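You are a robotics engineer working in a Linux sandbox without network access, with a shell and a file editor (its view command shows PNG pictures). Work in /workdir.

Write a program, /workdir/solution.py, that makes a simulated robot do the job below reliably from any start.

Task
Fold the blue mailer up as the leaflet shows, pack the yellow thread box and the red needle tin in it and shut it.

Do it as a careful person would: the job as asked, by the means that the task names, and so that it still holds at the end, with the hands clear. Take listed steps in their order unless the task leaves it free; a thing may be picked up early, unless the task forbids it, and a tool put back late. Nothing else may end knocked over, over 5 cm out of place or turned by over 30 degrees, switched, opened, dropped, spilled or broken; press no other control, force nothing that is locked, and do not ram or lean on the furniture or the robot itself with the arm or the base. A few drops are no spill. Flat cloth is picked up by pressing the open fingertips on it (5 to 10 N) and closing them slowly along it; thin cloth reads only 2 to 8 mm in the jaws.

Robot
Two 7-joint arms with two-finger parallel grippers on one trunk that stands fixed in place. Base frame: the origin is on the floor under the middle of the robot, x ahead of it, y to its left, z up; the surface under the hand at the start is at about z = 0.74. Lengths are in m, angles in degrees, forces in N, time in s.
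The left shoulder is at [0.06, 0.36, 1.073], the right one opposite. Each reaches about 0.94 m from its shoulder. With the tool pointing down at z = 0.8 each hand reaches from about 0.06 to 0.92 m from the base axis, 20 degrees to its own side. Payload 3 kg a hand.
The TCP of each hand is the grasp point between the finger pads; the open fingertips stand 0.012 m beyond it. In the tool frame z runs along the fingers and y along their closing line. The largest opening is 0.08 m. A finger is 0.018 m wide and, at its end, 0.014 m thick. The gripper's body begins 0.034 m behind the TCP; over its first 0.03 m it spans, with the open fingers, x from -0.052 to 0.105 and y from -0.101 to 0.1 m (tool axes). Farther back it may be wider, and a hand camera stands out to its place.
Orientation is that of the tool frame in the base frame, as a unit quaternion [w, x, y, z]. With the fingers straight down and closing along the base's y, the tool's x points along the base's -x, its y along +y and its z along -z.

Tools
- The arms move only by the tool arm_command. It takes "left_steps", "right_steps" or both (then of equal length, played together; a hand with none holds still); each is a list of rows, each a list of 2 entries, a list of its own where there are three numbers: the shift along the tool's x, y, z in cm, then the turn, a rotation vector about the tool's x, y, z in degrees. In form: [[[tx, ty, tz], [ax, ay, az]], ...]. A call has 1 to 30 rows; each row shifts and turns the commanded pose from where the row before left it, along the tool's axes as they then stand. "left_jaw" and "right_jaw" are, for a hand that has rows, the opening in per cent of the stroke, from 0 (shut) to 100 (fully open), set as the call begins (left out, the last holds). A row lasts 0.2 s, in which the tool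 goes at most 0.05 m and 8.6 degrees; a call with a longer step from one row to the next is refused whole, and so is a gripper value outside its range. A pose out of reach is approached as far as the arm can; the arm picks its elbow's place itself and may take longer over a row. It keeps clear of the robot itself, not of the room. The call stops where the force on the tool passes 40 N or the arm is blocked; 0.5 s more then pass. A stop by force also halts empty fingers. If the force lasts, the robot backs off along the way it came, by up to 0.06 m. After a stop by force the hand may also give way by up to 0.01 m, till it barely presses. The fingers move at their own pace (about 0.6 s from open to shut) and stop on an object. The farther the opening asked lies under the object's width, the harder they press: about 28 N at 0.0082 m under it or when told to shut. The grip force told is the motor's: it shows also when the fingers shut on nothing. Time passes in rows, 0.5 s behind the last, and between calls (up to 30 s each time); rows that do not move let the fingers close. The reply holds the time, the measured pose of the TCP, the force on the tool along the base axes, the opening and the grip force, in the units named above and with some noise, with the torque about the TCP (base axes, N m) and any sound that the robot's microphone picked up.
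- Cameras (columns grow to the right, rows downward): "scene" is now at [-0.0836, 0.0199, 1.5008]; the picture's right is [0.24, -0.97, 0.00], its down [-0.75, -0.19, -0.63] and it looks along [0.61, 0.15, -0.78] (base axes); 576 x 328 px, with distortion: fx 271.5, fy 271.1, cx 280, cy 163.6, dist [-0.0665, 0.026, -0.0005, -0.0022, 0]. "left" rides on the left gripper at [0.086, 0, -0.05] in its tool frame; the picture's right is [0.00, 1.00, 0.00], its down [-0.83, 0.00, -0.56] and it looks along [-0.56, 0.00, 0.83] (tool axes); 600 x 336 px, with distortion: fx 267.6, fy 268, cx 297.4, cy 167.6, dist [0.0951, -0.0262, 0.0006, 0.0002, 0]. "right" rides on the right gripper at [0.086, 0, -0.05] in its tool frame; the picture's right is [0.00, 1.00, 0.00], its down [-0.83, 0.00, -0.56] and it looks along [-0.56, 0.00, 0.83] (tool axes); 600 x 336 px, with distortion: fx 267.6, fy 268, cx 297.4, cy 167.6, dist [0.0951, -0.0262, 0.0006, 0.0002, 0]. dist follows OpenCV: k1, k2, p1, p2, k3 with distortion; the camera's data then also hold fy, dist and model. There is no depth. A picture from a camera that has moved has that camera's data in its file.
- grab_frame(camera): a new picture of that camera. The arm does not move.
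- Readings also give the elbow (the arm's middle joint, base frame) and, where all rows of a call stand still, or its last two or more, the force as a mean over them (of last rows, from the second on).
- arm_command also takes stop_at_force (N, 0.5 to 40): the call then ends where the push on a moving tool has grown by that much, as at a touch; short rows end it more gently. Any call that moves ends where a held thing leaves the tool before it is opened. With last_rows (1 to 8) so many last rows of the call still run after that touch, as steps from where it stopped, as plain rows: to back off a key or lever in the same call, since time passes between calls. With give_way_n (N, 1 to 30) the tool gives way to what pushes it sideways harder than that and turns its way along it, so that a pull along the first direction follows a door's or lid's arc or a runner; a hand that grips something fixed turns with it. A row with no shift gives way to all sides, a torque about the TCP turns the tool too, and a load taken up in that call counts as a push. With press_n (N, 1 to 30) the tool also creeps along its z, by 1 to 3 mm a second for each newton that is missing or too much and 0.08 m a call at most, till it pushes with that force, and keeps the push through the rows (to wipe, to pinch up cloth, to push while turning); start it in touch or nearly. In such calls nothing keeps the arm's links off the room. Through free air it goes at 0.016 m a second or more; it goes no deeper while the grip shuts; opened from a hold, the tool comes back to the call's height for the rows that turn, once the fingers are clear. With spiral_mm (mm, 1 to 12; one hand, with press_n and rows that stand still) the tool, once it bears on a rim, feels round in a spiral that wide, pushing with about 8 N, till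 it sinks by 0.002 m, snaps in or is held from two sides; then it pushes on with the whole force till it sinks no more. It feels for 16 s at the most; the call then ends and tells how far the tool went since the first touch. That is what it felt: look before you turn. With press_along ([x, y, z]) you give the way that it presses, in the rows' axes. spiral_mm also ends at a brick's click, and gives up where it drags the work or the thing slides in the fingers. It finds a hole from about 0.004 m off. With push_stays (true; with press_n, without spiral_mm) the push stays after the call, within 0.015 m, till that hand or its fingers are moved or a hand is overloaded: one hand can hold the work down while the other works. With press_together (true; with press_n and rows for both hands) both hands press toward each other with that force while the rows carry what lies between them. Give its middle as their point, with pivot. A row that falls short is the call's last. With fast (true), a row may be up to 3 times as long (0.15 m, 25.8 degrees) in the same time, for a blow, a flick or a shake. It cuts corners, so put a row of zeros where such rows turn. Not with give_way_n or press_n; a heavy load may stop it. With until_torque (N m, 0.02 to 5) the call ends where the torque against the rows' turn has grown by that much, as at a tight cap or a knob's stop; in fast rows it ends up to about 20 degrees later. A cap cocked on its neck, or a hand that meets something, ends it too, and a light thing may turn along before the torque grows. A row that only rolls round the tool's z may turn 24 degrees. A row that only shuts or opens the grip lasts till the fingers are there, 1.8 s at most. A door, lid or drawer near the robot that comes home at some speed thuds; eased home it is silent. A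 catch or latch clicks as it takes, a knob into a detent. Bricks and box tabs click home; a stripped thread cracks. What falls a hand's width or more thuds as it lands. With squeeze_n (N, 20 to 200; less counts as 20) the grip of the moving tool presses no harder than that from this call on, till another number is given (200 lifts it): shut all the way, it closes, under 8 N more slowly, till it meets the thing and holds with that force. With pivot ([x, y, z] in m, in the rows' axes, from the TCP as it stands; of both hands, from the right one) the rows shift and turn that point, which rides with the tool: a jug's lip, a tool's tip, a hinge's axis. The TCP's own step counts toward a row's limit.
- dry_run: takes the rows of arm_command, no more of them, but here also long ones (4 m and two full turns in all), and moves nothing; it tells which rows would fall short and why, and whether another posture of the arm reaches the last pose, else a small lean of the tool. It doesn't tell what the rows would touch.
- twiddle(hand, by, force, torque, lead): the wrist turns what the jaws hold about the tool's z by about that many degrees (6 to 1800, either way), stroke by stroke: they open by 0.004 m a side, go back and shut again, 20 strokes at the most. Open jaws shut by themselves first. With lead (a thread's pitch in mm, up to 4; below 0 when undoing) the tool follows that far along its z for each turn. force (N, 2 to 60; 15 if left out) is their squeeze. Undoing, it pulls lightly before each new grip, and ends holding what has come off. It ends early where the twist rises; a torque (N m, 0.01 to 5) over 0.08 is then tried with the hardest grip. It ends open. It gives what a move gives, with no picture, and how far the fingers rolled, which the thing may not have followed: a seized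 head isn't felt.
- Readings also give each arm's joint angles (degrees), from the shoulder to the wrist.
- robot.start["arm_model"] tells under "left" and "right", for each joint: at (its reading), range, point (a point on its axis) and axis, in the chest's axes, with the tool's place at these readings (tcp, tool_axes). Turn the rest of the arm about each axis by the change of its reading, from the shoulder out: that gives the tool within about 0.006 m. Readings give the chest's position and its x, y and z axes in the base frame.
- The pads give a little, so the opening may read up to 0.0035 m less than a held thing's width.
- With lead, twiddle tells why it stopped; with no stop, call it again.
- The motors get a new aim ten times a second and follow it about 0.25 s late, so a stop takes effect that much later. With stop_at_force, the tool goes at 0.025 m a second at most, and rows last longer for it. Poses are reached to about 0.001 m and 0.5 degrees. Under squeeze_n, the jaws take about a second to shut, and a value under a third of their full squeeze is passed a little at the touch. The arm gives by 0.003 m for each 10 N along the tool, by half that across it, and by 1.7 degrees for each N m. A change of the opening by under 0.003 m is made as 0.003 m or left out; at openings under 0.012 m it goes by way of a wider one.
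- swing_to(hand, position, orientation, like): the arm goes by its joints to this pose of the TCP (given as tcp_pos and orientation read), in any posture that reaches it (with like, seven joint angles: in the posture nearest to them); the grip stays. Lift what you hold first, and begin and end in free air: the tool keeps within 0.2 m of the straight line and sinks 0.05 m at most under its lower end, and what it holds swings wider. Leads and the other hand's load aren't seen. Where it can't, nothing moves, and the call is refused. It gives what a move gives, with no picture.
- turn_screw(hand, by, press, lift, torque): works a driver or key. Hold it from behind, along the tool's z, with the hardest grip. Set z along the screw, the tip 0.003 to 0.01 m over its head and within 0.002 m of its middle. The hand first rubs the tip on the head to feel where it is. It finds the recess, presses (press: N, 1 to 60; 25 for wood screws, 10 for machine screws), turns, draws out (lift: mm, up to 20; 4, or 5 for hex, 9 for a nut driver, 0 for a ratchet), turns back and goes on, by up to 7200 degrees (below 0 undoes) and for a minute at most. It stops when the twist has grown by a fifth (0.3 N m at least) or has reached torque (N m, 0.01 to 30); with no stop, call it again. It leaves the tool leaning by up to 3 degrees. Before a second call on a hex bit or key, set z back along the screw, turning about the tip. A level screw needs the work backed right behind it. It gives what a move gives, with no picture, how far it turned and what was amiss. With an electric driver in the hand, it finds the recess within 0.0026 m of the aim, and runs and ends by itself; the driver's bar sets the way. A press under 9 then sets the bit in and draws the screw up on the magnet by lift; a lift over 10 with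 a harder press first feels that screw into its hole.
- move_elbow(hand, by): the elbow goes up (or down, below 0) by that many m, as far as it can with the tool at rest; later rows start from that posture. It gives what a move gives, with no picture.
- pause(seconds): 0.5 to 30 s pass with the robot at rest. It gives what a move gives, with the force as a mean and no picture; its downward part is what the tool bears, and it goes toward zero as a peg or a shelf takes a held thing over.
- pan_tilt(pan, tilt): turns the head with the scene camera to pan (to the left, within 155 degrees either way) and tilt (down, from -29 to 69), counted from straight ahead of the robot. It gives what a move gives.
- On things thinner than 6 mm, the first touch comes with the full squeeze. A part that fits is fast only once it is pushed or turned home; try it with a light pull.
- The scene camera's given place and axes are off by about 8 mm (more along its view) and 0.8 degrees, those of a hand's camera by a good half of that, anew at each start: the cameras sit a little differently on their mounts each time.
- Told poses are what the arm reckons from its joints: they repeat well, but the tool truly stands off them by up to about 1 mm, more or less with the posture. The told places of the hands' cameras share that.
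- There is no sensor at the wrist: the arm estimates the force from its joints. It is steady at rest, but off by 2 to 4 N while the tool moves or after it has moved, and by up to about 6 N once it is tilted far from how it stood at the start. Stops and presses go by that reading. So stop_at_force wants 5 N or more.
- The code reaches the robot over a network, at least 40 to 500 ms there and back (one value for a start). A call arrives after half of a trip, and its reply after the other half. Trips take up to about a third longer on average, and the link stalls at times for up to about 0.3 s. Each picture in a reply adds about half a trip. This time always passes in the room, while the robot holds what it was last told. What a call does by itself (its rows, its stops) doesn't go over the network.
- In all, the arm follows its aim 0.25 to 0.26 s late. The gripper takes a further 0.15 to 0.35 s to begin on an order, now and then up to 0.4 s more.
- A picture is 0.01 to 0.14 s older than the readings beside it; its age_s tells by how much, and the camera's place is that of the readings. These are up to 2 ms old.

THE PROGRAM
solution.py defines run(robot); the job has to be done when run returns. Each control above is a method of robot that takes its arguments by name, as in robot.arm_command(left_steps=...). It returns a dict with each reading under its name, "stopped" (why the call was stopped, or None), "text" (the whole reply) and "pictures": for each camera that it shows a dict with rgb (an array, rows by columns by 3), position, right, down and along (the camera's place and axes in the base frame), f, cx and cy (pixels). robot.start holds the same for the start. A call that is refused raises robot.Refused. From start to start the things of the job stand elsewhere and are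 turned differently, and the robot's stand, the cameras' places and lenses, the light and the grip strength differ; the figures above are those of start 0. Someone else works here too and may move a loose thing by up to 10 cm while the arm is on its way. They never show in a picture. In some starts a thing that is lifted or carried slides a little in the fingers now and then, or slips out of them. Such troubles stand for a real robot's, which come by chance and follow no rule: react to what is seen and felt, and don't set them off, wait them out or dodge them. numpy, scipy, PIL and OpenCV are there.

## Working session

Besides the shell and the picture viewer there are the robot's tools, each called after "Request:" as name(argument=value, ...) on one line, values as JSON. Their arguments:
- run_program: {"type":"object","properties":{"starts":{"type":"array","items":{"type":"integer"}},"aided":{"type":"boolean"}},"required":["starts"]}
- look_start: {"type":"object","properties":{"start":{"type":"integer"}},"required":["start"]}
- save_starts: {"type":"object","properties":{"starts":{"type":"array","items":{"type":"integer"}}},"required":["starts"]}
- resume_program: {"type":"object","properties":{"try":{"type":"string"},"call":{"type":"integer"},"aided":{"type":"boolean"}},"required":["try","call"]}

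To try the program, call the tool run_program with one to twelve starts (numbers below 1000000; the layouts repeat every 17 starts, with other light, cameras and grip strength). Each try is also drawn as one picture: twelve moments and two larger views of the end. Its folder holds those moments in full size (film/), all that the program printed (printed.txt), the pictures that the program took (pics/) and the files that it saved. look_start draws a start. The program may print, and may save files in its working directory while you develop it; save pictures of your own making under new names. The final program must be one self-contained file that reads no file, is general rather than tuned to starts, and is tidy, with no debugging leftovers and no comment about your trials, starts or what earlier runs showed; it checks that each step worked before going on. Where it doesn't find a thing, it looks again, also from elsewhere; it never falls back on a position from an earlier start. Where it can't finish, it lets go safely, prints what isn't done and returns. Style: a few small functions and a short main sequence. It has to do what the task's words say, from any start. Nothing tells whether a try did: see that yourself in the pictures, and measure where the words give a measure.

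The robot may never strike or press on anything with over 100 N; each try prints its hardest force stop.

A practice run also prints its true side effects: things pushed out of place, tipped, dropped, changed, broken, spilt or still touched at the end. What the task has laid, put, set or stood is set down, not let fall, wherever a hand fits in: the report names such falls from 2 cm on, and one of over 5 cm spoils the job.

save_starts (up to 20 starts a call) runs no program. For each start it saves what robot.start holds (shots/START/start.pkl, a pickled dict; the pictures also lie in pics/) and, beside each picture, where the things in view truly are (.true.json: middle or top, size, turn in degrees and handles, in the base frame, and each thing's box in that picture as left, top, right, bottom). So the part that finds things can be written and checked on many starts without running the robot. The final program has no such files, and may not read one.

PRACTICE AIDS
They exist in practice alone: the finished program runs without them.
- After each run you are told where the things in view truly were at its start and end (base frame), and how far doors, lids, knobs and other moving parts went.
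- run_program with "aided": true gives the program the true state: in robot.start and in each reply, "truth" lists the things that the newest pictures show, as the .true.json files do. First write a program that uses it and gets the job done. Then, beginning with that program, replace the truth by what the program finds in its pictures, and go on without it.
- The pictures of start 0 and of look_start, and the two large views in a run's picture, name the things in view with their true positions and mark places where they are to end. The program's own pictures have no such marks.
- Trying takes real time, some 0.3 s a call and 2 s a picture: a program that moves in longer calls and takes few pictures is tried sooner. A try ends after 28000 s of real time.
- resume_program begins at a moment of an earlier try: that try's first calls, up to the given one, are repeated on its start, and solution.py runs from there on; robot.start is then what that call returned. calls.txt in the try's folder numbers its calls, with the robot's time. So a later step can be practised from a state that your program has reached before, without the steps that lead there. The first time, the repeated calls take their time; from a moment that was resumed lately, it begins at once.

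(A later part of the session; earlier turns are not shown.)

```bash
cd /workdir && cat core.py devlog.py
```

```text
import numpy as np
import cv2
from scipy.spatial.transform import Rotation

HANDS = ("left", "right")
TABLE = 740.0                      # lengths are in mm and angles in degrees throughout
FINGERTIP = 12.0                   # how far the fingertips stand beyond the TCP
CAMERA_FROM = {"left": -85.0, "right": 60.0}   # the wrist turns the camera from this azimuth on


def turn(axis, degrees):
    return Rotation.from_rotvec(np.radians(degrees) * np.array(axis, float)).as_matrix()


def spin(degrees):
    return turn((0, 0, 1), degrees)


def cos(degrees):
    return np.cos(np.radians(degrees))


def sin(degrees):
    return np.sin(np.radians(degrees))


def tool(camera, lean=0.0, toward=0.0):
    """Fingers down, the camera at one azimuth, the wrist leaning toward another."""
    return turn((-sin(toward), cos(toward), 0), lean) @ spin(camera) @ np.diag([1.0, -1.0, -1.0])


def lean_and_roll(hand, axes):
    """Splits an orientation into a lean vector and a camera azimuth within the wrist's range."""
    axis = np.cross((0, 0, -1), axes[:, 2])
    lean = axis * np.degrees(np.arctan2(np.linalg.norm(axis), -axes[2, 2])) / max(np.linalg.norm(axis), 1e-9)
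    x = turn(lean, -1) @ axes[:, 0]
    roll = (np.degrees(np.arctan2(x[1], x[0])) - CAMERA_FROM[hand]) % 360 + CAMERA_FROM[hand]
    return np.array([lean[0], lean[1], roll])


class Trouble(Exception):
    """A step did not go as planned."""


class Frame:
    """A place on the table with a heading."""

    def __init__(self, x=0.0, y=0.0, yaw=0.0):
        self.x, self.y, self.yaw = x, y, yaw
        self.origin, self.axes = np.array([x, y, TABLE]), spin(yaw)

    def world(self, points):
        return np.asarray(points, float) @ self.axes.T + self.origin

    def local(self, points):
        return (np.asarray(points, float) - self.origin) @ self.axes

    def pose(self, tip, axes):
        return self.world(tip), self.axes @ axes

    def tipped(self, u, degrees):
        """The same frame with its front raised about the line across the table at u."""
        frame = Frame(self.x, self.y, self.yaw)
        frame.axes = self.axes @ turn((0, -1, 0), degrees)
        frame.origin = self.world((u, 0, 0)) - u * frame.axes[:, 0]
        return frame


class Arms:
    """Moves the fingertips through poses (point, axes) given in the base frame."""

    def __init__(self, robot):
        self.robot, self.state, self.heard = robot, robot.start, ""
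        self.aim = {hand: self.measured(hand) for hand in HANDS}

    def measured(self, hand):
        w, x, y, z = self.state[hand + "_orientation"]
        axes = Rotation.from_quat([x, y, z, w]).as_matrix()
        return 1000 * np.array(self.state[hand + "_tcp_pos"]) + FINGERTIP * axes[:, 2], axes

    def sync(self, *hands):
        self.aim.update({hand: self.measured(hand) for hand in hands})

    def force(self, hand):
        return np.array(self.state[hand + "_wrist_force"])

    def gap(self, hand):
        return 1000 * self.state[hand + "_finger_gap"]

    def waypoints(self, ways, step):
        """Cuts the hands' ways into rows of equal number."""
        now = {h: np.r_[self.aim[h][0], lean_and_roll(h, self.aim[h][1])] for h in ways}
        rows = {h: [] for h in ways}
        for i in range(max(map(len, ways.values()))):
            goal = {h: way[min(i, len(way) - 1)] for h, way in ways.items()}
            goal = {h: np.r_[tip, lean_and_roll(h, axes)] for h, (tip, axes) in goal.items()}
            change = [goal[h] - now[h] for h in ways]
            count = max(max(np.linalg.norm(d[:3]) / step, np.linalg.norm(d[3:]) / min(7.5, step)) for d in change)
            for h in ways:
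                for q in np.linspace(now[h], goal[h], int(count) + 2)[1:]:
                    rows[h].append((q[:3], turn((q[3], q[4], 0), 1) @ tool(q[5])))
            now = goal
        return rows

    def move(self, step=45.0, jaws=None, loose=False, **ways):
        """Plays the ways of one or both hands; step is mm a row. False if the robot stopped."""
        options = {key: ways.pop(key) for key in list(ways) if key not in HANDS}
        options.update({hand + "_jaw": gap / 0.8 for hand, gap in (jaws or {}).items()})
        rows = self.waypoints(ways, step)
        for first in range(0, len(next(iter(rows.values()))), 30):
            steps = {hand + "_steps": [self.row(hand, pose) for pose in poses[first:first + 30]]
                     for hand, poses in rows.items()}
            self.state = self.robot.arm_command(**steps, **options)
            self.heard += self.state["text"]
            off = max(np.linalg.norm(self.measured(hand)[0] - self.aim[hand][0]) for hand in rows)
            if self.state["stopped"] or off > 10 and not loose and "press_n" not in options:
                self.sync(*HANDS)
                if "stop_at_force" in options and self.state["stopped"]:
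                    return False
                raise Trouble(self.state["stopped"] or "a hand fell %.0f mm short" % off)
        return True

    def row(self, hand, pose):
        (tip, axes), (new_tip, new_axes) = self.aim[hand], pose
        self.aim[hand] = pose
        shift = new_tip - FINGERTIP * new_axes[:, 2] - tip + FINGERTIP * axes[:, 2]
        return [(shift @ axes / 10).tolist(), np.degrees(Rotation.from_matrix(axes.T @ new_axes).as_rotvec()).tolist()]

    def go(self, hand, way, step=45.0, gap=None, **options):
        return self.move(step, None if gap is None else {hand: gap}, **{hand: way}, **options)

    def grip(self, hand, gap):
        self.go(hand, [self.aim[hand]] * 6, gap=gap)
        return self.gap(hand)

    def shifted(self, hand, by):
        return self.aim[hand][0] + by, self.aim[hand][1]

    def at_height(self, hand, height):
        tip, axes = self.aim[hand]
        return np.array([tip[0], tip[1], TABLE + height]), axes


# ---------------------------------------------------------------- the mailer's die-cut shape
# Mailer frame: u toward the front wall, v across, z up from the table.

def both_halves(half):
    return half + [(u, -v) for u, v in half[::-1]]


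def panels():
    """name: (parent, a point on the crease, the way out from it, outline), parents first."""
    notch = [(123.5 - 10.5 * sin(a), 10.5 * cos(a)) for a in (0, 30, 60)]
    corner = [(-282 - 18 * sin(a), 64 + 18 * cos(a)) for a in (0, 30, 60, 90)]
    shape = {
        "base": (None, (0, 0), (1, 0), both_halves([(-61.5, 98), (61.5, 98)])),
        "front": ("base", (61.5, 0), (1, 0), both_halves([(61.5, 95), (123.5, 95)] + notch)),
        "back": ("base", (-61.5, 0), (-1, 0), both_halves([(-61.5, 95), (-124.6, 95)])),
        "lid": ("back", (-124.6, 0), (-1, 0), both_halves([(-124.6, 87), (-244, 87)])),
        "tuck": ("lid", (-244, 0), (-1, 0), both_halves([(-244, 82)] + corner)),
    }
    ear = [(64, 95), (64.5, 148), (67, 151.5), (106, 151.5), (119, 127), (121.5, 95)]
    wing = [(-126, 87), (-126.5, 92), (-133, 106), (-142, 116), (-157, 127), (-178, 140), (-218.5, 140), (-237, 87)]
    sides = {
        "front ear": ("front", 95, ear),
        "back ear": ("back", 95, [(-u - 0.5, v) for u, v in ear]),
        "wing": ("lid", 87, wing),
        "outer": ("base", 98.2, [(-62.5, 98.2), (-62.5, 161.3), (62.5, 161.3), (62.5, 98.2)]),
        "top": ("outer", 161.3, [(-58.5, 161.3), (-58.5, 168), (58.5, 168), (58.5, 161.3)]),
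        "inner": ("top", 168, [(-58.5, 168), (-57, 229), (57, 229), (58.5, 168)]),
    }
    for name, (parent, crease, outline) in sides.items():
        for side in (1, -1):
            shape[name, side] = ((parent, side) if parent in sides else parent, (0, side * crease), (0, side),
                                 [(u, side * v) for u, v in outline])
    return shape


PANELS = panels()


def placed_panels(angles):
    """name: (axes, offset) that take a panel from the flat blank to where these folds put it."""
    placed = {None: (np.eye(3), np.zeros(3))}
    for name, (parent, point, out, _) in PANELS.items():
        crease, fold = np.array([*point, 1.5]), turn((out[1], -out[0], 0), angles.get(name, 0.0))
        axes, offset = placed[parent]
        placed[name] = axes @ fold, offset + axes @ (crease - fold @ crease)
    return placed

# ---- dev logging
np.set_printoptions(precision=1,suppress=True,linewidth=220)
LOG=open('log.txt','w'); JLOG=open('joints.txt','w')
def log(*a): print(*a,file=LOG,flush=True)
SHORT={'front wall':'F','back wall':'B','lid':'Lid','tuck flap':'Tuck','left front ear':'fe-','right front ear':'fe+','left back ear':'be-','right back ear':'be+','left outer wall':'O-','left wall top':'T-','left inner wall':'I-','right outer wall':'O+','right wall top':'T+','right inner wall':'I+','left lid wing':'W-','right lid wing':'W+'}
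class Spy:
    def __init__(s,robot):
        s.r=robot; s.start=robot.start; s.Refused=robot.Refused; s.n=0; s.frame=Frame(); s.verbose=True; s.digits=0; s.angles={}
        if 'left_tcp_pos' not in s.start: s.start=robot.pause(seconds=0.5); s.n+=1
    def __getattr__(s,name):
        def call(**k):
            r=getattr(s.r,name)(**k); s.n+=1
            if name=='arm_command' and s.verbose:
                o=f'{s.n:3d} {r["time_s"]:4.0f}s'
                for h in HANDS:
                    if h+'_steps' in k or np.linalg.norm(r[h+'_wrist_force'])>6:
                        w,x,y,z=r[h+'_orientation']; A=Rotation.from_quat([x,y,z,w]).as_matrix()
                        tip=s.frame.local(1000*np.array(r[h+'_tcp_pos'])+12*A[:,2])
                        f=np.array(r[h+'_wrist_force'])@s.frame.axes
                        o+=f" {h[0].upper()} {tip[0]:.1f},{tip[1]:.1f},{tip[2]:.1f} f{f[0]:.0f},{f[1]:.0f},{f[2]:.0f} g{r[h+'_finger_gap']*1000:.1f}"
                        JLOG.write(f"{s.n} {h} "+' '.join(map(str,r[h+'_joint angles']))+'\n'); JLOG.flush()
                ex=[l for l in r['text'].split('\n') if l.split(':')[0] not in r and 'joints allow' not in l and l.strip()]
                ex+=[f'{a}={b}' for a,b in r.items() if 'sound' in a or 'hear' in a or 'micro' in a]
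                log(o,*ex,('STOP '+r['stopped'].replace('the force on the tool ','').replace('(the readings are from after the stop)','').split('; the commanded')[0][11:]) if r['stopped'] else '')
            return r
        return call
    def true(s,*cams,tag=''):
        for c in cams or ('scene',):
            r=s.grab_frame(camera=c)
            if 'pictures' in r: cv2.imwrite(f's{s.n:03d}_{c}.png',r['pictures'][c]['rgb'][...,::-1])
        T={t['name']:t for t in r.get('truth',[])}; s.things=T
        ang={SHORT[k[12:]]:t['now'] for k,t in T.items() if 'now' in t and k[12:] in SHORT}
        s.angles.update(ang); m=T.get('blue mailer'); f=None; pose=''
        if m:
            f=Frame(m['centre'][0]*1000,m['centre'][1]*1000,m['yaw']-90)
            pose=f"{s.frame.local(np.array(m['centre'])*1000)} dyaw {(f.yaw-s.frame.yaw+180)%360-180:.0f} tilt {m['tilt']}"
        log(f'{s.n:3d} TRUE {tag}',pose,' '.join(f'{k}={ang[k]:.{s.digits}f}' for k in SHORT.values() if k in ang and abs(ang[k])>1.5))
        return f
```

```bash
cd /workdir && cat stages.py
```

```text
THICK = 13.5                       # a fingertip along the closing line; it is 18 wide
HALF = 9.0


def stage(arms, name, box=None, angles=None, skip=()):
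    r = arms.robot
    log('==', name)
    if box is not None:
        r.frame = box
    if type(r.r).__name__ == 'Fake':
        r.r.stage = name
        if angles is not None:
            r.r.set_box(box, angles, skip)
        else:
            r.r.box = None


def sweep(start, end, step=5.0):
    return np.linspace(start, end, int(abs(end - start) / step) + 2)


def travel(arms, height, jaws=None, **goals):
    """Straight up to a height, across, and down to the goal."""
    ways = {}
    for hand, (tip, axes) in goals.items():
        top = max(height + TABLE, tip[2])
        ways[hand] = [arms.at_height(hand, max(height, arms.aim[hand][0][2] - TABLE)), (np.r_[tip[:2], top], axes), (tip, axes)]
    return arms.move(jaws=jaws, **ways)


def feel(arms, hand, pose, force=6, step=1.5):
    """Creeps toward a pose until something is touched; tells whether it was."""
    return not arms.go(hand, [pose], step=step, stop_at_force=force)


def hold_down(arms, box, u, v, axes):
    travel(arms, 150, {"left": 80}, left=box.pose((u, v, 12), axes))
    feel(arms, "left", box.pose((u, v, 1), axes), step=1.0)
    arms.go("left", [arms.aim["left"]] * 7, press_n=20, push_stays=True, press_along=(axes.T @ (0, 0, -1)).tolist())


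def lift_off(arms, hand, by):
    arms.sync(hand)
    arms.go(hand, [arms.shifted(hand, by)], loose=True)
    arms.sync(hand)


class Crease:
    """Poses of the right fingertips in the plane across a crease: r outward from it, z up."""

    def __init__(self, box, point, outward, camera):
        self.box, self.point, self.outward, self.camera = box, np.array([*point, 0.0]), outward, camera
        self.out = np.array([cos(outward), sin(outward), 0])

    def at(self, r, z, lean=0.0, lead=THICK, roll=0.0):
        """The pose that puts at (r, z) the fingertip corner lying lead inward of the hand's middle."""
        axes = turn(np.cross((0, 0, 1), self.out), lean) @ turn(self.out, 3) @ tool(self.camera + roll)
        return self.box.pose(self.point + (r + lead * cos(lean)) * self.out + (0, 0, z - lead * sin(lean)), axes)

    def kick_up(self, arms, reach):
        """Lifts a flat flap by friction on its edge, far enough that it stays off the table."""
        travel(arms, 110, {"right": 0}, right=self.at(reach + 8, 7))
        if feel(arms, "right", self.at(reach + 8, -3)):
            self.point[2] = arms.measured("right")[0][2] - TABLE
        if feel(arms, "right", self.at(reach - 7, -0.5), force=7):
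            self.point += self.out * ((arms.measured("right")[0] - self.at(reach, 0)[0]) @ self.box.axes @ self.out)
        log('edge', self.point)
        arms.go("right", [self.at(reach - 5, -1)], step=2)
        way = [self.at((reach - 1) * cos(a) - 4.5, (reach - 1) * sin(a) - 1) for a in sweep(0, 48, 4)]
        arms.go("right", way, step=6)
        arms.robot.true()


def on_face(r, angle):
    """A point on the outer face of a panel that stands at this angle."""
    return r * cos(angle) + 1.5 * sin(angle), 1.5 + r * sin(angle) - 1.5 * cos(angle)


GRIP_V = -55


def on_wall(box, swing=0.0, lean=0.0):
    """The right hand on the front wall while the base is swung up about the back crease."""
    tip = np.array([-61.5 + 123 * cos(swing) - 31 * sin(lean), GRIP_V, 1.5 + 123 * sin(swing) + 31 * cos(lean)])
    return box.pose(tip, tool(270, lean, 180))


def raise_front(arms, box):
    hold_down(arms, box, -45, 50, tool(135, 22, 135))
    crease = Crease(box, (61.5, -45), 0, 270)
    crease.kick_up(arms, 62)
    arms.go("right", [crease.at(72, 47), crease.at(72, 11, 15)], step=20)
    arms.robot.true()
    way = [crease.at(r, z, lean) for r, z, lean in ((58, 12, 15), (44, 28, 15), (22, 44, 8))]
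    way += [crease.at(*on_face(50, a)) for a in sweep(90, 122)]
    arms.go("right", way, step=9)
    arms.robot.true()
    arms.go("right", [crease.at(10, 66), crease.at(30, 80)], step=20)
    arms.robot.true()
    tip, axes = on_wall(box)
    arms.go("right", [(tip + box.axes @ (12, 0, 50), axes)] * 3 + [(tip + box.axes @ (12, 0, 0), axes)], gap=80)
    arms.go("right", [(tip, axes)] * 6, gap=0)
    lift_off(arms, 'left', (0, 0, 45))
    return arms.gap("right") > 1.2


def slide(arms, box, *goals):
    way = []
    for goal in goals:
        way += [on_wall(Frame(*p)) for p in np.linspace((box.x, box.y, box.yaw), (goal.x, goal.y, goal.yaw), 2 + int(abs(goal.yaw - box.yaw) / 7))]
        box = goal
    arms.go("right", way, step=20)


def raise_back(arms, box, away):
    hold_down(arms, box, -170, 60, tool(120, 20, 120))
    swung = lambda a, b: [on_wall(box, s, max(0, s - 100)) for s in sweep(a, b)]
    arms.go("right", swung(0, 108), step=12); arms.robot.true()
    lift_off(arms, 'left', box.axes @ (-25, 10, 45))
    arms.go('left', [away])
    arms.go("right", swung(108, 141), step=8); arms.robot.pause(seconds=15); arms.robot.true()
    arms.go("right", swung(141, 0), step=14); arms.robot.true()


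def overfold_front(arms, box):
    """Presses the front wall far over, so that it afterwards stands upright by itself."""
    hold_down(arms, box, 0, 195, tool(90, 20, 90))
    arms.grip("right", 70)
    crease = Crease(box, (61.5, 45), 0, 270)
    arms.go("right", [arms.at_height("right", 85), crease.at(72, 85)])
    arms.go("right", [crease.at(72, 85)] * 3 + [crease.at(72, 14, 15)], gap=0, step=20)
    way = [crease.at(r, z, lean) for r, z, lean in ((58, 14, 15), (44, 28, 15), (22, 44, 8))]
    arms.go("right", way + [crease.at(*on_face(50, a)) for a in sweep(90, 153)], step=9)
    arms.robot.pause(seconds=15)
    arms.robot.true()
    arms.go("right", [crease.at(*on_face(50, 120)), crease.at(10, 60), crease.at(30, 90), box.pose((90, -180, 150), tool(270))], step=30)
    lift_off(arms, "left", (0, 0, 45))
    arms.robot.true()


def on_front(box, side, up=0.0, out=0.0):
    """The left hand on the front wall, at the end away from the side that is worked on."""
    return box.pose((61.5 + out, -side * (62 + 0.4 * up), 33 + up), tool(-side * 90, 22, -side * 90))


def hold_front(arms, box, side, out=0.0):
    travel(arms, 150, {"left": 50}, left=on_front(box, side, 60, out))
    arms.go("left", [on_front(box, side, 0, out)], step=15)
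    arms.go("left", [on_front(box, side)] * 6, gap=0)
    return arms.gap("left")


def fork(box, side, u, w, z, lean=58):
    """The right hand reaching in from beside the box; w counts outward from the walls' ends."""
    return box.pose((u, side * (95 + w), z), tool(-side * 90, lean, side * 90))


def tip_up(arms, box, side, pivot, start, end):
    arms.go("left", [on_front(box.tipped(pivot, a), side) for a in sweep(start, end, 3)], step=20)


def fold_ear(arms, box, side, end, gap, wall):
    """Folds in the ear of the front (1) or back (-1) wall."""
    first = -25 if end > 0 else -14
    def at(a):
        r = np.interp(a, (0, 70, 110, 155), (42, 42, 34, 27))
        z = np.interp(a, (100, 140), (28, 19))
        hinge = 61.5 + (z + 6) / np.tan(np.radians(wall))
        finger = end * (hinge - r * sin(a) + 1.5 * cos(a) - np.interp(a, (75, 105), (-THICK / 2, THICK / 2)))
        return fork(box, side, finger + (gap + THICK) / 2, r * cos(a) + 1.5 * sin(a) + 4.8, z)
    (tip, axes), away = at(first), box.axes @ (0, side * 40, 0)
    arms.go("right", [(tip + away, axes), (tip, axes)], gap=gap, step=30)
    arms.go("right", [at(a) for a in sweep(first, 152, 8)] + [at(152)] * 10, step=9)
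    arms.robot.true()
    arms.go("right", [at(120), (at(100)[0] + 2 * away, axes)], step=20)
    arms.robot.true()


def fold_ears(arms, box, side, A):
    stage(arms, 'to ears%d' % side, box, A)
    travel(arms, 150, {"right": 80}, right=fork(box, side, 130, 100, 50))
    stage(arms, 'fe%d' % side, box, A, [('front ear', side)])
    fold_ear(arms, box, side, 1, 80, 90)
    A['front ear', side] = 85
    stage(arms, 'be%d' % side, box, A, [('back ear', side)])
    fold_ear(arms, box, side, -1, 56 + 31 / np.tan(np.radians(A['back'])), A['back'])
    A['back ear', side] = 85


def raise_side(arms, box, side, A):
    """The left hand tips the box so that the right can get under the side flap and push it upright."""
    stage(arms, 'under%d' % side, box, A, [(n, side) for n in ('outer', 'top', 'inner')])
    arms.go("right", [fork(box, side, 80, 150, 40, 45), fork(box, side, 80, 150, 10, 45)], gap=80, step=30)
    tip_up(arms, box, side, -61.5, 0, 17)
    arms.go("right", [fork(box, side, 80, 125, 10, 45), fork(box, side, 80, 115, 25, 55)], step=10)
    tip_up(arms, box, side, -61.5, 17, 0)
    arms.robot.true()
    at = lambda a, r: fork(box, side, 80, on_face(r, a)[0] + 8, on_face(r, a)[1] - 7.6)
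    arms.go("right", [at(a, np.interp(a, (17, 60), (110, 88))) for a in sweep(17, 60)], step=10)
    arms.go("right", [at(a, 88) for a in sweep(60, 95)] + [at(95, 88)] * 8, step=8)
    arms.robot.true()
    arms.go("right", [at(60, 88), fork(box, side, 80, 140, 50)], step=20)
    arms.robot.true()


def on_side(box, side, w=0.0, z=22.0, lean=14.0, u=38.0):
    """A hand astride a side wall."""
    return box.pose((u, side * (95 + w), z), tool(0, lean, 0))


def prop_lid(arms, box):
    """The left hand leaves the front wall and pushes the lid upright by its wing."""
    arms.grip('left', 40)
    axes = tool(90, 15, 50)
    top = lambda b, up=-22: box.pose((-61.5 + 38 - 167 * cos(b), 108, 167 * sin(b) + up), axes)
    arms.go('left', [on_front(box, -1, 60), box.pose((30, 130, 210), axes), top(64, 45), top(64)], gap=80, step=45)
    arms.robot.true()
    arms.go('left', [top(x) for x in sweep(64, 93)], step=14); arms.robot.true()


def attempt(arms, way, **options):
    try:
        arms.go("right", way, **options)
    except Trouble:
        pass


def click_home(arms, box, side):
    """Pinches the rolled wall and presses its rim with the palm till the tabs click into their slots."""
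    def at(z, tilt=0.0):
        return box.pose((15, side * (95 + 9 * sin(tilt)), z), turn((1, 0, 0), side * tilt) @ tool(0))
    arms.heard = ""
    for _ in range(3):
        arms.grip("right", 13)
        arms.sync("right")
        arms.go("right", [at(27)], step=5)
        feel(arms, "right", at(15), step=1.0)
        rim = arms.aim["right"][0][2] - TABLE
        arms.grip("right", 0); arms.robot.true()
        arms.go("right", [at(rim - 3, 4), at(rim - 3, 8)], step=2); arms.robot.true()
        arms.go("right", [at(rim - 4, 8)] * 3 + [at(rim + 2, 6), at(rim + 2), at(rim - 8)], gap=15, step=2); arms.robot.true()
        arms.go("right", [at(30)], step=4)
        if "click" in arms.heard:
            return
    raise Trouble("the tabs did not click home")


def curl_side(arms, box, side, A):
    """Curls the side flap over the ears with one finger."""
    stage(arms, 'curl%d' % side, box, A, [(n, side) for n in ('outer', 'top', 'inner')])
    at = lambda w, z: on_side(box, side, w + 46.5, z, 20)
    arms.go("right", [fork(box, side, 38, 170, 110, 30), at(125, 113), at(125, 65)], gap=66, step=30)
    arms.go("right", [at(w, z) for w, z in [(85, 77), (50, 95), (15, 105), (-10, 107), (-35, 102), (-50, 91), (-58, 76)]], step=10)
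    arms.robot.true()
    if side < 0:
        stage(arms, 'prop', box)
        prop_lid(arms, box)


def roll_side(arms, box, side, A, away):
    A['back'] = 88
    stage(arms, 'roll%d' % side, box, A, [(n, side) for n in ('outer', 'top', 'inner')])
    at = lambda w, z: on_side(box, side, w, z)
    arms.go("right", [at(-11.5, 62), at(-9.5, 50), at(-7.5, 42)], step=6); arms.robot.true()
    arms.grip('left', 80 if side < 0 else 40)
    arms.go('left', [arms.shifted('left', (0, 30, 70)), away])
    arms.go("right", [at(-8, 33)], step=4, gap=46)
    arms.go("right", [at(-3, 26.5)], step=3, gap=28); arms.robot.true()
    attempt(arms, [at(0, 26.5)] * 7 + [at(0, 40)], gap=0, step=2); arms.robot.true()
    attempt(arms, [at(0, 26.5)], step=3); arms.robot.true()
    for n in ('outer', 'top', 'inner'):
        A[n, side] = 90


def carry(arms, hand, grasp, box, *goals):
    way = []
    for goal in goals:
        way += [grasp(Frame(*p)) for p in np.linspace((box.x, box.y, box.yaw), (goal.x, goal.y, goal.yaw), 2 + int(abs(goal.yaw - box.yaw) / 7))]
        box = goal
    arms.go(hand, way, step=20)


def hold_side(arms, hand, box, side):
    travel(arms, 130, {hand: 40}, **{hand: on_side(box, side, z=80)})
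    arms.go(hand, [on_side(box, side, z=36)], step=15)
    return arms.grip(hand, 0)


def leave_side(arms, hand, box, side):
    arms.grip(hand, 40)
    arms.sync(hand)
    arms.go(hand, [arms.at_height(hand, 90), on_side(box, side, 130, 140)])


def put_in(arms, item, height, width, box, side):
    """The left hand takes a thing across its width and lays it in the box."""
    stage(arms, 'pick%d' % side, box, {**FOLDED})
    top = height - 10
    grasp = item.pose((0, 0, top), tool(0))
    travel(arms, 150, {"left": width + 20}, left=(grasp[0] + (0, 0, 30), grasp[1]))
    arms.go("left", [grasp], step=10)
    arms.go("left", [grasp] * 8, gap=0, squeeze_n=20)
    log('held', arms.gap("left"))
    stage(arms, 'place%d' % side, box, {**FOLDED})
    place = lambda z: box.pose((-2, side * 38, z), tool(0, 5, 0))
    travel(arms, 150, left=place(90))
    arms.go("left", [place(24)], step=12)
    arms.robot.true()
    arms.go("left", [place(24)] * 5, gap=width + 10, squeeze_n=200)
    arms.go("left", [place(130)])
    arms.robot.true('left')
    for k in ('yellow thread box', 'red needle tin'):
        if k in getattr(arms.robot, 'things', {}) and type(arms.robot.r).__name__ != 'Fake':
            t = arms.robot.things[k]; log(k, box.local(1000 * np.array(t['centre'])), t['yaw'] - box.yaw, t.get('tilt'))


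FOLDED = {'front': 90, 'back': 90, **{(n, s): 90 for s in (1, -1) for n in ('front ear', 'back ear', 'outer', 'top', 'inner')}}
WING_LEAN = 62


def fold_wing(arms, hand, box, side, A):
    stage(arms, 'wing%d' % side, box, A, [('wing', side)])
    def at(a, out=0.0):
        r = np.interp(a, (60, 135), (40, 34))
        finger = -61.5 + r * sin(a) - 1.5 * cos(a) + np.interp(a, (75, 105), (-THICK / 2, THICK / 2))
        v = 87 + r * cos(a) + 1.5 * sin(a) + HALF * cos(WING_LEAN) + out
        return box.pose((finger + (80 + THICK) / 2, side * v, 112), tool(270 if hand == 'right' else 270, WING_LEAN, side * 90))
    travel(arms, 140, {hand: 80}, **{hand: at(-20, 50)})
    arms.go(hand, [at(-20)], step=30)
    arms.go(hand, [at(a) for a in sweep(-20, 45, 8)], step=9); arms.robot.true()
    arms.go(hand, [at(a) for a in sweep(45, 135, 8)] + [at(135)] * 12, step=9); arms.robot.true()
    arms.go(hand, [at(100), at(95, 90)], step=20); arms.robot.true()
    A['wing', side] = 76


def on_lid(s, lid, off=0.0):
    """(u, z) of the point s along the lid from its hinge, off outside its middle plane."""
    return np.array([-61.5 + s * sin(lid) - off * cos(lid), 64.6 + s * cos(lid) + off * sin(lid)])


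def swing_lid(arms, box, A):
    """Takes the lid by its tuck and swings it most of the way down."""
    def at(lid, s=155.0):
        u, z = on_lid(s, lid)
        return box.pose((u, 0, z), tool(90, lid, 0))
    stage(arms, 'swing', box, A, ['lid', 'tuck', ('wing', 1), ('wing', -1)])
    travel(arms, 290, {"right": 50}, right=at(0, 200))
    arms.go("right", [at(0)], step=20)
    log('tuck', arms.grip("right", 0))
    for a, b in ((0, 24), (24, 48), (48, 72)):
        arms.go("right", [at(x, 153.5) for x in sweep(a, b, 4)], step=12); arms.robot.true()
    arms.robot.pause(seconds=8)
    arms.grip("right", 60); arms.robot.true()
    arms.go("right", [at(66, 160), at(60, 215)], step=20); arms.robot.true()


def astride(box, lid, tuck, reach=30.0):
    """The pose and opening that put one fingertip on the lid and one on the tuck, beside their crease."""
    ridge = on_lid(119.4, lid)
    back, front = on_lid(119.4 - reach, lid, 1.5), ridge + on_lid(reach, lid + tuck, 1.5) - on_lid(0, 0)
    u, z = (back + front) / 2
    return box.pose((u, 0, z), tool(90, lid + tuck / 2 - 90, 0)), np.linalg.norm(front - back)


def tuck_in(arms, box, A):
    stage(arms, 'flatten', box, A, ['lid', 'tuck', ('wing', 1), ('wing', -1)])
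    def by_front_finger(lid):
        u, z = on_lid(149.4 + THICK, lid, 1.5)
        return box.pose((u - THICK - 30, 0, z), tool(90))
    travel(arms, 260, {"right": 60}, right=by_front_finger(25))
    arms.go("right", [by_front_finger(a) for a in sweep(25, 70, 4)], step=12); arms.robot.true()
    arms.go("right", [by_front_finger(a) for a in sweep(70, 90, 4)], step=6); arms.robot.true()
    stage(arms, 'bend', box, A, ['lid', 'tuck', ('wing', 1), ('wing', -1)])
    for lid, tuck in ((89, 15), (88, 30), (87, 45), (85, 60), (82, 75), (77, 90), (68, 102), (58, 112), (66, 112), (72, 110)):
        pose, gap = astride(box, lid, tuck)
        arms.go("right", [pose] * 2, step=4, gap=gap); arms.robot.true()
    arms.go("right", [arms.aim["right"]] * 3, gap=60); arms.robot.true()


def begin(robot):
    robot = Spy(robot)
    arms = Arms(robot)
    fake = type(robot.r).__name__ == 'Fake'

    def look(guess=None):
        if fake:
            m = robot.r.T['blue mailer']
            return guess or Frame(m['centre'][0] * 1000, m['centre'][1] * 1000, m['yaw'] - 90)
        return robot.true(tag='look') or guess
    box = look()
    L = 1000 * np.array(robot.r.L[0] if fake else robot.things.get('mailer leaflet', {'centre': [.328, .241, 0]})['centre'])
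    return robot, arms, look, box, L




def run(robot):
    try:
        experiment(robot)
    except Trouble as trouble:
        log('TROUBLE', trouble)
```

```bash
cd /workdir && cat exp.py && cat exp_back.py && cat check.py
```

```text
def experiment(robot):
    robot, arms, look, box, L = begin(robot)
    fake = type(robot.r).__name__ == 'Fake'
    away = ((L[0] + 250, L[1] - 130, 1050), tool(120))
    if fake:
        box = Frame(L[0] + 290, L[1] - 390, 180)
        arms.move(left=[away], right=[box.pose((60, 180, 250), tool(0))])
    box.yaw = box.yaw % 360; box = Frame(box.x, box.y, box.yaw)
    A = dict(FOLDED)
    stage(arms, 'toP', box, A)
    log('gap', hold_side(arms, 'right', box, 1))
    P = Frame(L[0] + 215, L[1] - 250, 180)
    stage(arms, 'carry', box)
    arms.go('left', [((L[0] + 250, L[1] + 60, 1000), tool(180))])
    carry(arms, 'right', lambda b: on_side(b, 1, z=36), box, P)
    leave_side(arms, 'right', P, 1)
    arms.go('right', [on_side(P, 1, 220, 160)])
    box = look(P)
    for name, side in (('yellow thread box', 1), ('red needle tin', -1)):
        if not fake: robot.true('left')
        t = (robot.r.T if fake else robot.things).get(name, {'centre': [(L[0] + 240) / 1000, (L[1] + 60) / 1000, .753], 'yaw': 0, 'size': [.1, .05, .02]})
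        log(t)
        c = 1000 * np.array(t['centre']); size = 1000 * np.array(t['size'])
        yaw = t['yaw'] + (0 if size[0] > size[1] else 90)
        put_in(arms, Frame(c[0], c[1], (yaw - 50) % 180 + 50), c[2] - TABLE + size[2] / 2, min(size[:2]), box, side)
        arms.go('left', [((L[0] + 300, L[1] + 60, 1000), tool(180))])
    box = look(box)
    stage(arms, 'holdL', box, A)
    log('gap', hold_side(arms, 'left', box, -1))
    fold_wing(arms, 'right', box, 1, A)
    stage(arms, 'swap', box, A)
    leave_side(arms, 'left', box, -1)
    log('gap', hold_side(arms, 'right', box, 1))
    fold_wing(arms, 'left', box, -1, A)
    stage(arms, 'leave', box, A)
    leave_side(arms, 'right', box, 1)
    box = look(box)
    swing_lid(arms, box, A)
    box = look(box)
    tuck_in(arms, box, A)


def run(robot):
    robot, arms, look, box, L = begin(robot)
    stage(arms, 'front', box)
    arms.go('right', [box.pose((100, -150, 220), tool(270))])
    if not raise_front(arms, box) and type(robot.r).__name__ != 'Fake': return
    robot.true()
    stage(arms, 'slide', box)
    away = ((L[0] + 250, L[1] - 130, 1050), tool(120))
    arms.go('left', [arms.shifted('left', box.axes @ (0, 130, 110)), away])
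    out = Frame(690, L[1] - 390, 0)
    slide(arms, box, out)
    box = out
    stage(arms, 'back', box)
    robot.true()
    raise_back(arms, box, away)
import sys,runpy,os,fake
from multiprocessing import Pool
def one(n):
    f=fake.Fake(n); runpy.run_path('solution.py')['run'](f)
    if 'where' in sys.argv:
        for k,w in f.where.items():
            if f.res[k[0]][k[1]+'box']<5: print(k,round(f.res[k[0]][k[1]+'box']),'box',w[0],'tool',w[1],'tip',w[2])
    return n,f.res,f.t
if __name__=='__main__':
    S=[int(a) for a in sys.argv[1:] if a.isdigit()] or [0,4,5,7,10,12,13]
    with Pool(2) as p: R=p.map(one,S)
    fake.summary({n:r for n,r,t in R},'all' in sys.argv); print('time',R[0][2])
```

```bash
cd /workdir && cat fake.py && cat dev.py && cat sheet.py
```

```text
"""Runs a program on the kinematic stand-in and reports clearances per stage."""
import numpy as np, sys, cv2
from scipy.spatial.transform import Rotation as Rot
from scipy.spatial import cKDTree
import model as M, dev, core
_pts={}
def panel_pts(name):
    if name not in _pts:
        poly=np.array(core.PANELS[name][3],np.float32); lo,hi=poly.min(0),poly.max(0)
        G=[(u,v) for u in np.linspace(lo[0],hi[0],int((hi[0]-lo[0])/5)+2) for v in np.linspace(lo[1],hi[1],int((hi[1]-lo[1])/5)+2) if cv2.pointPolygonTest(poly,(float(u),float(v)),True)>-.5]
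        _pts[name]=np.c_[G,np.full(len(G),1.5)]
    return _pts[name]
def box_cloud(frame,angles,skip=()):
    pl=core.placed_panels(angles)
    return np.vstack([frame.world(panel_pts(n)@pl[n][0].T+pl[n][1]) for n in core.PANELS if n not in skip])/1000
LEAF={1:([.37,.18],90),9:([.34,.18],90)}
class Fake:
    class Refused(Exception): pass
    def __init__(s,n):
        s.start=dev.start(n); s.T=dev.truth(n); s.j={h:np.array(s.start[h+'_joint angles']) for h in core.HANDS}
        s.cmd={h:(M.frames(h,s.j[h])[-1][:3,3],M.frames(h,s.j[h])[-1][:3,:3]) for h in core.HANDS}
        s.g={h:.08 for h in core.HANDS}; L=s.T.get('mailer leaflet'); s.L=(L['centre'],L['yaw']) if L else LEAF[n]
        s.leaf=cKDTree(M.leaflet_pts(*s.L)); s.res={}; s.where={}; s.stage='start'; s.t=0; s.box=None; s.sph={h:M.spheres(h,s.j[h],.08) for h in core.HANDS}
    def note(s,k,v):
        d=s.res.setdefault(s.stage,{}); d[k]=min(d.get(k,1e9),v)
    def set_box(s,frame,angles,skip=()): s.frame=frame; s.box=cKDTree(box_cloud(frame,angles,skip))
    def arm_command(s,**k):
        hs=[h for h in core.HANDS if h+'_steps' in k]; N=len(k[hs[0]+'_steps']); assert N<=30
        for h in hs:
            if h+'_jaw' in k: s.g[h]=k[h+'_jaw']*.0008; assert 0<=k[h+'_jaw']<=100
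        for i in range(N):
            for h in hs:
                t,a=k[h+'_steps'][i]; assert np.linalg.norm(t)<=5 and np.linalg.norm(a)<=8.6,(t,a)
                p,R=s.cmd[h]; s.cmd[h]=(p+R@np.array(t)/100,R@Rot.from_rotvec(np.radians(a)).as_matrix())
                s.j[h],e=M.ik(h,s.j[h],*s.cmd[h]); S=s.sph[h]=M.spheres(h,s.j[h],s.g[h]); H=h[0].upper()
                s.note(H+'err',-e*1000); s.note(H+'lim',np.minimum(s.j[h]-M.LO,M.HI-s.j[h]).min()); s.note(H+'j4',s.j[h][3])
                big=np.vstack([S['arm'],S['body']])
                s.note(H+'leaf',1000*M.cloud_gap(s.leaf,np.vstack([big,S['fing']]))); s.note(H+'tab',1000*((big[:,2]-big[:,3]).min()-.74))
                if s.box:
                    d,i=s.box.query(big[:,:3]); d=d-big[:,3]; m=d.argmin()
                    if d[m]*1000<s.res[s.stage].get(H+'box',1e9): s.where[s.stage,H]=(s.frame.local(1000*s.box.data[i[m]]).round(),((big[m,:3]-s.cmd[h][0])@s.cmd[h][1]*1000).round(),s.frame.local(1000*(s.cmd[h][0]+.012*s.cmd[h][1][:,2])).round())
                    s.note(H+'box',1000*d[m])
            s.note('hands',1000*M.gap(*[np.vstack([s.sph[h]['arm'],s.sph[h]['body'],s.sph[h]['fing'][::6]]) for h in core.HANDS]))
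        s.t+=N*.2+.8; return s.reply()
    def reply(s):
        r={'stopped':None,'text':'','time_s':s.t}
        for h in core.HANDS:
            p,R=s.cmd[h]; q=Rot.from_matrix(R).as_quat()
            r.update({h+'_tcp_pos':list(p),h+'_orientation':[q[3],*q[:3]],h+'_wrist_force':[0,0,20],h+'_finger_gap':s.g[h],h+'_joint angles':list(s.j[h])})
        return r
    def pause(s,**k): return s.reply()
    def pan_tilt(s,**k): return s.reply()
    def grab_frame(s,**k): return {}
LIMS={'err':-1,'lim':10,'j4':42,'leaf':35,'tab':12,'box':10,'hands':25}
def summary(results,all=False):
    stages=list(dict.fromkeys(st for r in results.values() for st in r))
    for st in stages:
        o=[]
        for k in dict.fromkeys(k for r in results.values() for k in r.get(st,{})):
            v,n=min((r[st][k],n) for n,r in results.items() if k in r.get(st,{}))
            if all or v<LIMS[k if k=='hands' else k[1:]]: o.append(f'{k}={v:.0f}(s{n})')
        print(f'{st:14s}',*o)
import numpy as np, cv2, pickle, json
from scipy.spatial.transform import Rotation as Rot
def rot(ax,deg): return Rot.from_euler(ax,deg,degrees=True).as_matrix()
def project(pic,P):
    P=np.asarray(P,float)-pic['position']
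    z=P@pic['along']; x=P@pic['right']/z; y=P@pic['down']/z
    k1,k2,p1,p2,k3=pic['dist']; r=x*x+y*y; g=1+k1*r+k2*r*r+k3*r**3
    return np.stack([pic['f']*(x*g+2*p1*x*y+p2*(r+2*x*x))+pic['cx'],pic['fy']*(y*g+p1*(r+2*y*y)+2*p2*x*y)+pic['cy']],-1)
def loadpic(base):
    p=json.load(open(base+'.json')); p={k:(np.array(v) if isinstance(v,list) else v) for k,v in p.items()}
    p['rgb']=cv2.imread(base+'.png')[...,::-1].copy(); return p
def ortho(pic,O,U,V,ur,vr,res):
    u,v=np.meshgrid(np.arange(*ur,res),np.arange(*vr,res))
    P=O+u[...,None]*U+v[...,None]*V
    q=project(pic,P).astype(np.float32)
    return cv2.remap(pic['rgb'][...,::-1].copy(),q[...,0],q[...,1],cv2.INTER_CUBIC)
def grid(im,ur,vr,res,step=0.01):
    im=im.copy()
    for a in np.arange(np.ceil(ur[0]/step)*step,ur[1],step):
        for b in np.arange(np.ceil(vr[0]/step)*step,vr[1],step):
            x,y=int(round((a-ur[0])/res)),int(round((b-vr[0])/res))
            big=abs(round(a/step))%5==0 and abs(round(b/step))%5==0
            cv2.circle(im,(x,y),2 if big else 1,(0,0,255) if big else (0,255,255),-1)
            if big: cv2.putText(im,f'{a*1000:.0f},{b*1000:.0f}',(x+3,y-3),0,0.4,(255,255,255))
    return im
import glob
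def truth(s):
    seen={}
    for f in sorted(glob.glob(f'shots/{s}/pics/*.true.json')):
        for t in json.load(open(f))['things']: seen[t['name']]=t
    return seen
def start(s): return pickle.load(open(f'shots/{s}/start.pkl','rb'))
def ray(pic,px):
    K=np.array([[pic['f'],0,pic['cx']],[0,pic['fy'],pic['cy']],[0,0,1]])
    n=cv2.undistortPoints(np.array(px,float).reshape(-1,1,2),K,np.array(pic['dist'],float)).reshape(-1,2)
    return n[:,:1]*pic['right']+n[:,1:]*pic['down']+pic['along']
def onz(pic,px,z):
    d=ray(pic,px); return pic['position']+d*((z-pic['position'][2])/d[:,2:])
import sys,glob,cv2,numpy as np,os
def last(): return sorted(glob.glob('/workdir/runs/*'))[-1]
if __name__=='__main__':
    d=sorted(glob.glob(f'/workdir/runs/{sys.argv[1]}*'))[0] if sys.argv[1]!='-' else last()
    cols=int(sys.argv[2]); sc=float(sys.argv[3]); fs=[]
    for pat in sys.argv[4:]: fs+=sorted(glob.glob(f'{d}/{pat}'))
    ims=[]
    for f in fs:
        im=cv2.resize(cv2.imread(f),(int(600*sc),int(336*sc)),interpolation=cv2.INTER_CUBIC if sc>1 else cv2.INTER_AREA)
        cv2.putText(im,os.path.basename(f)[:-4],(4,16),0,0.55,(0,0,255),2); ims.append(im)
    while len(ims)%cols: ims.append(np.zeros_like(ims[0]))
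    cv2.imwrite('/workdir/pics/a.png',np.vstack([np.hstack(ims[i:i+cols]) for i in range(0,len(ims),cols)]))
```

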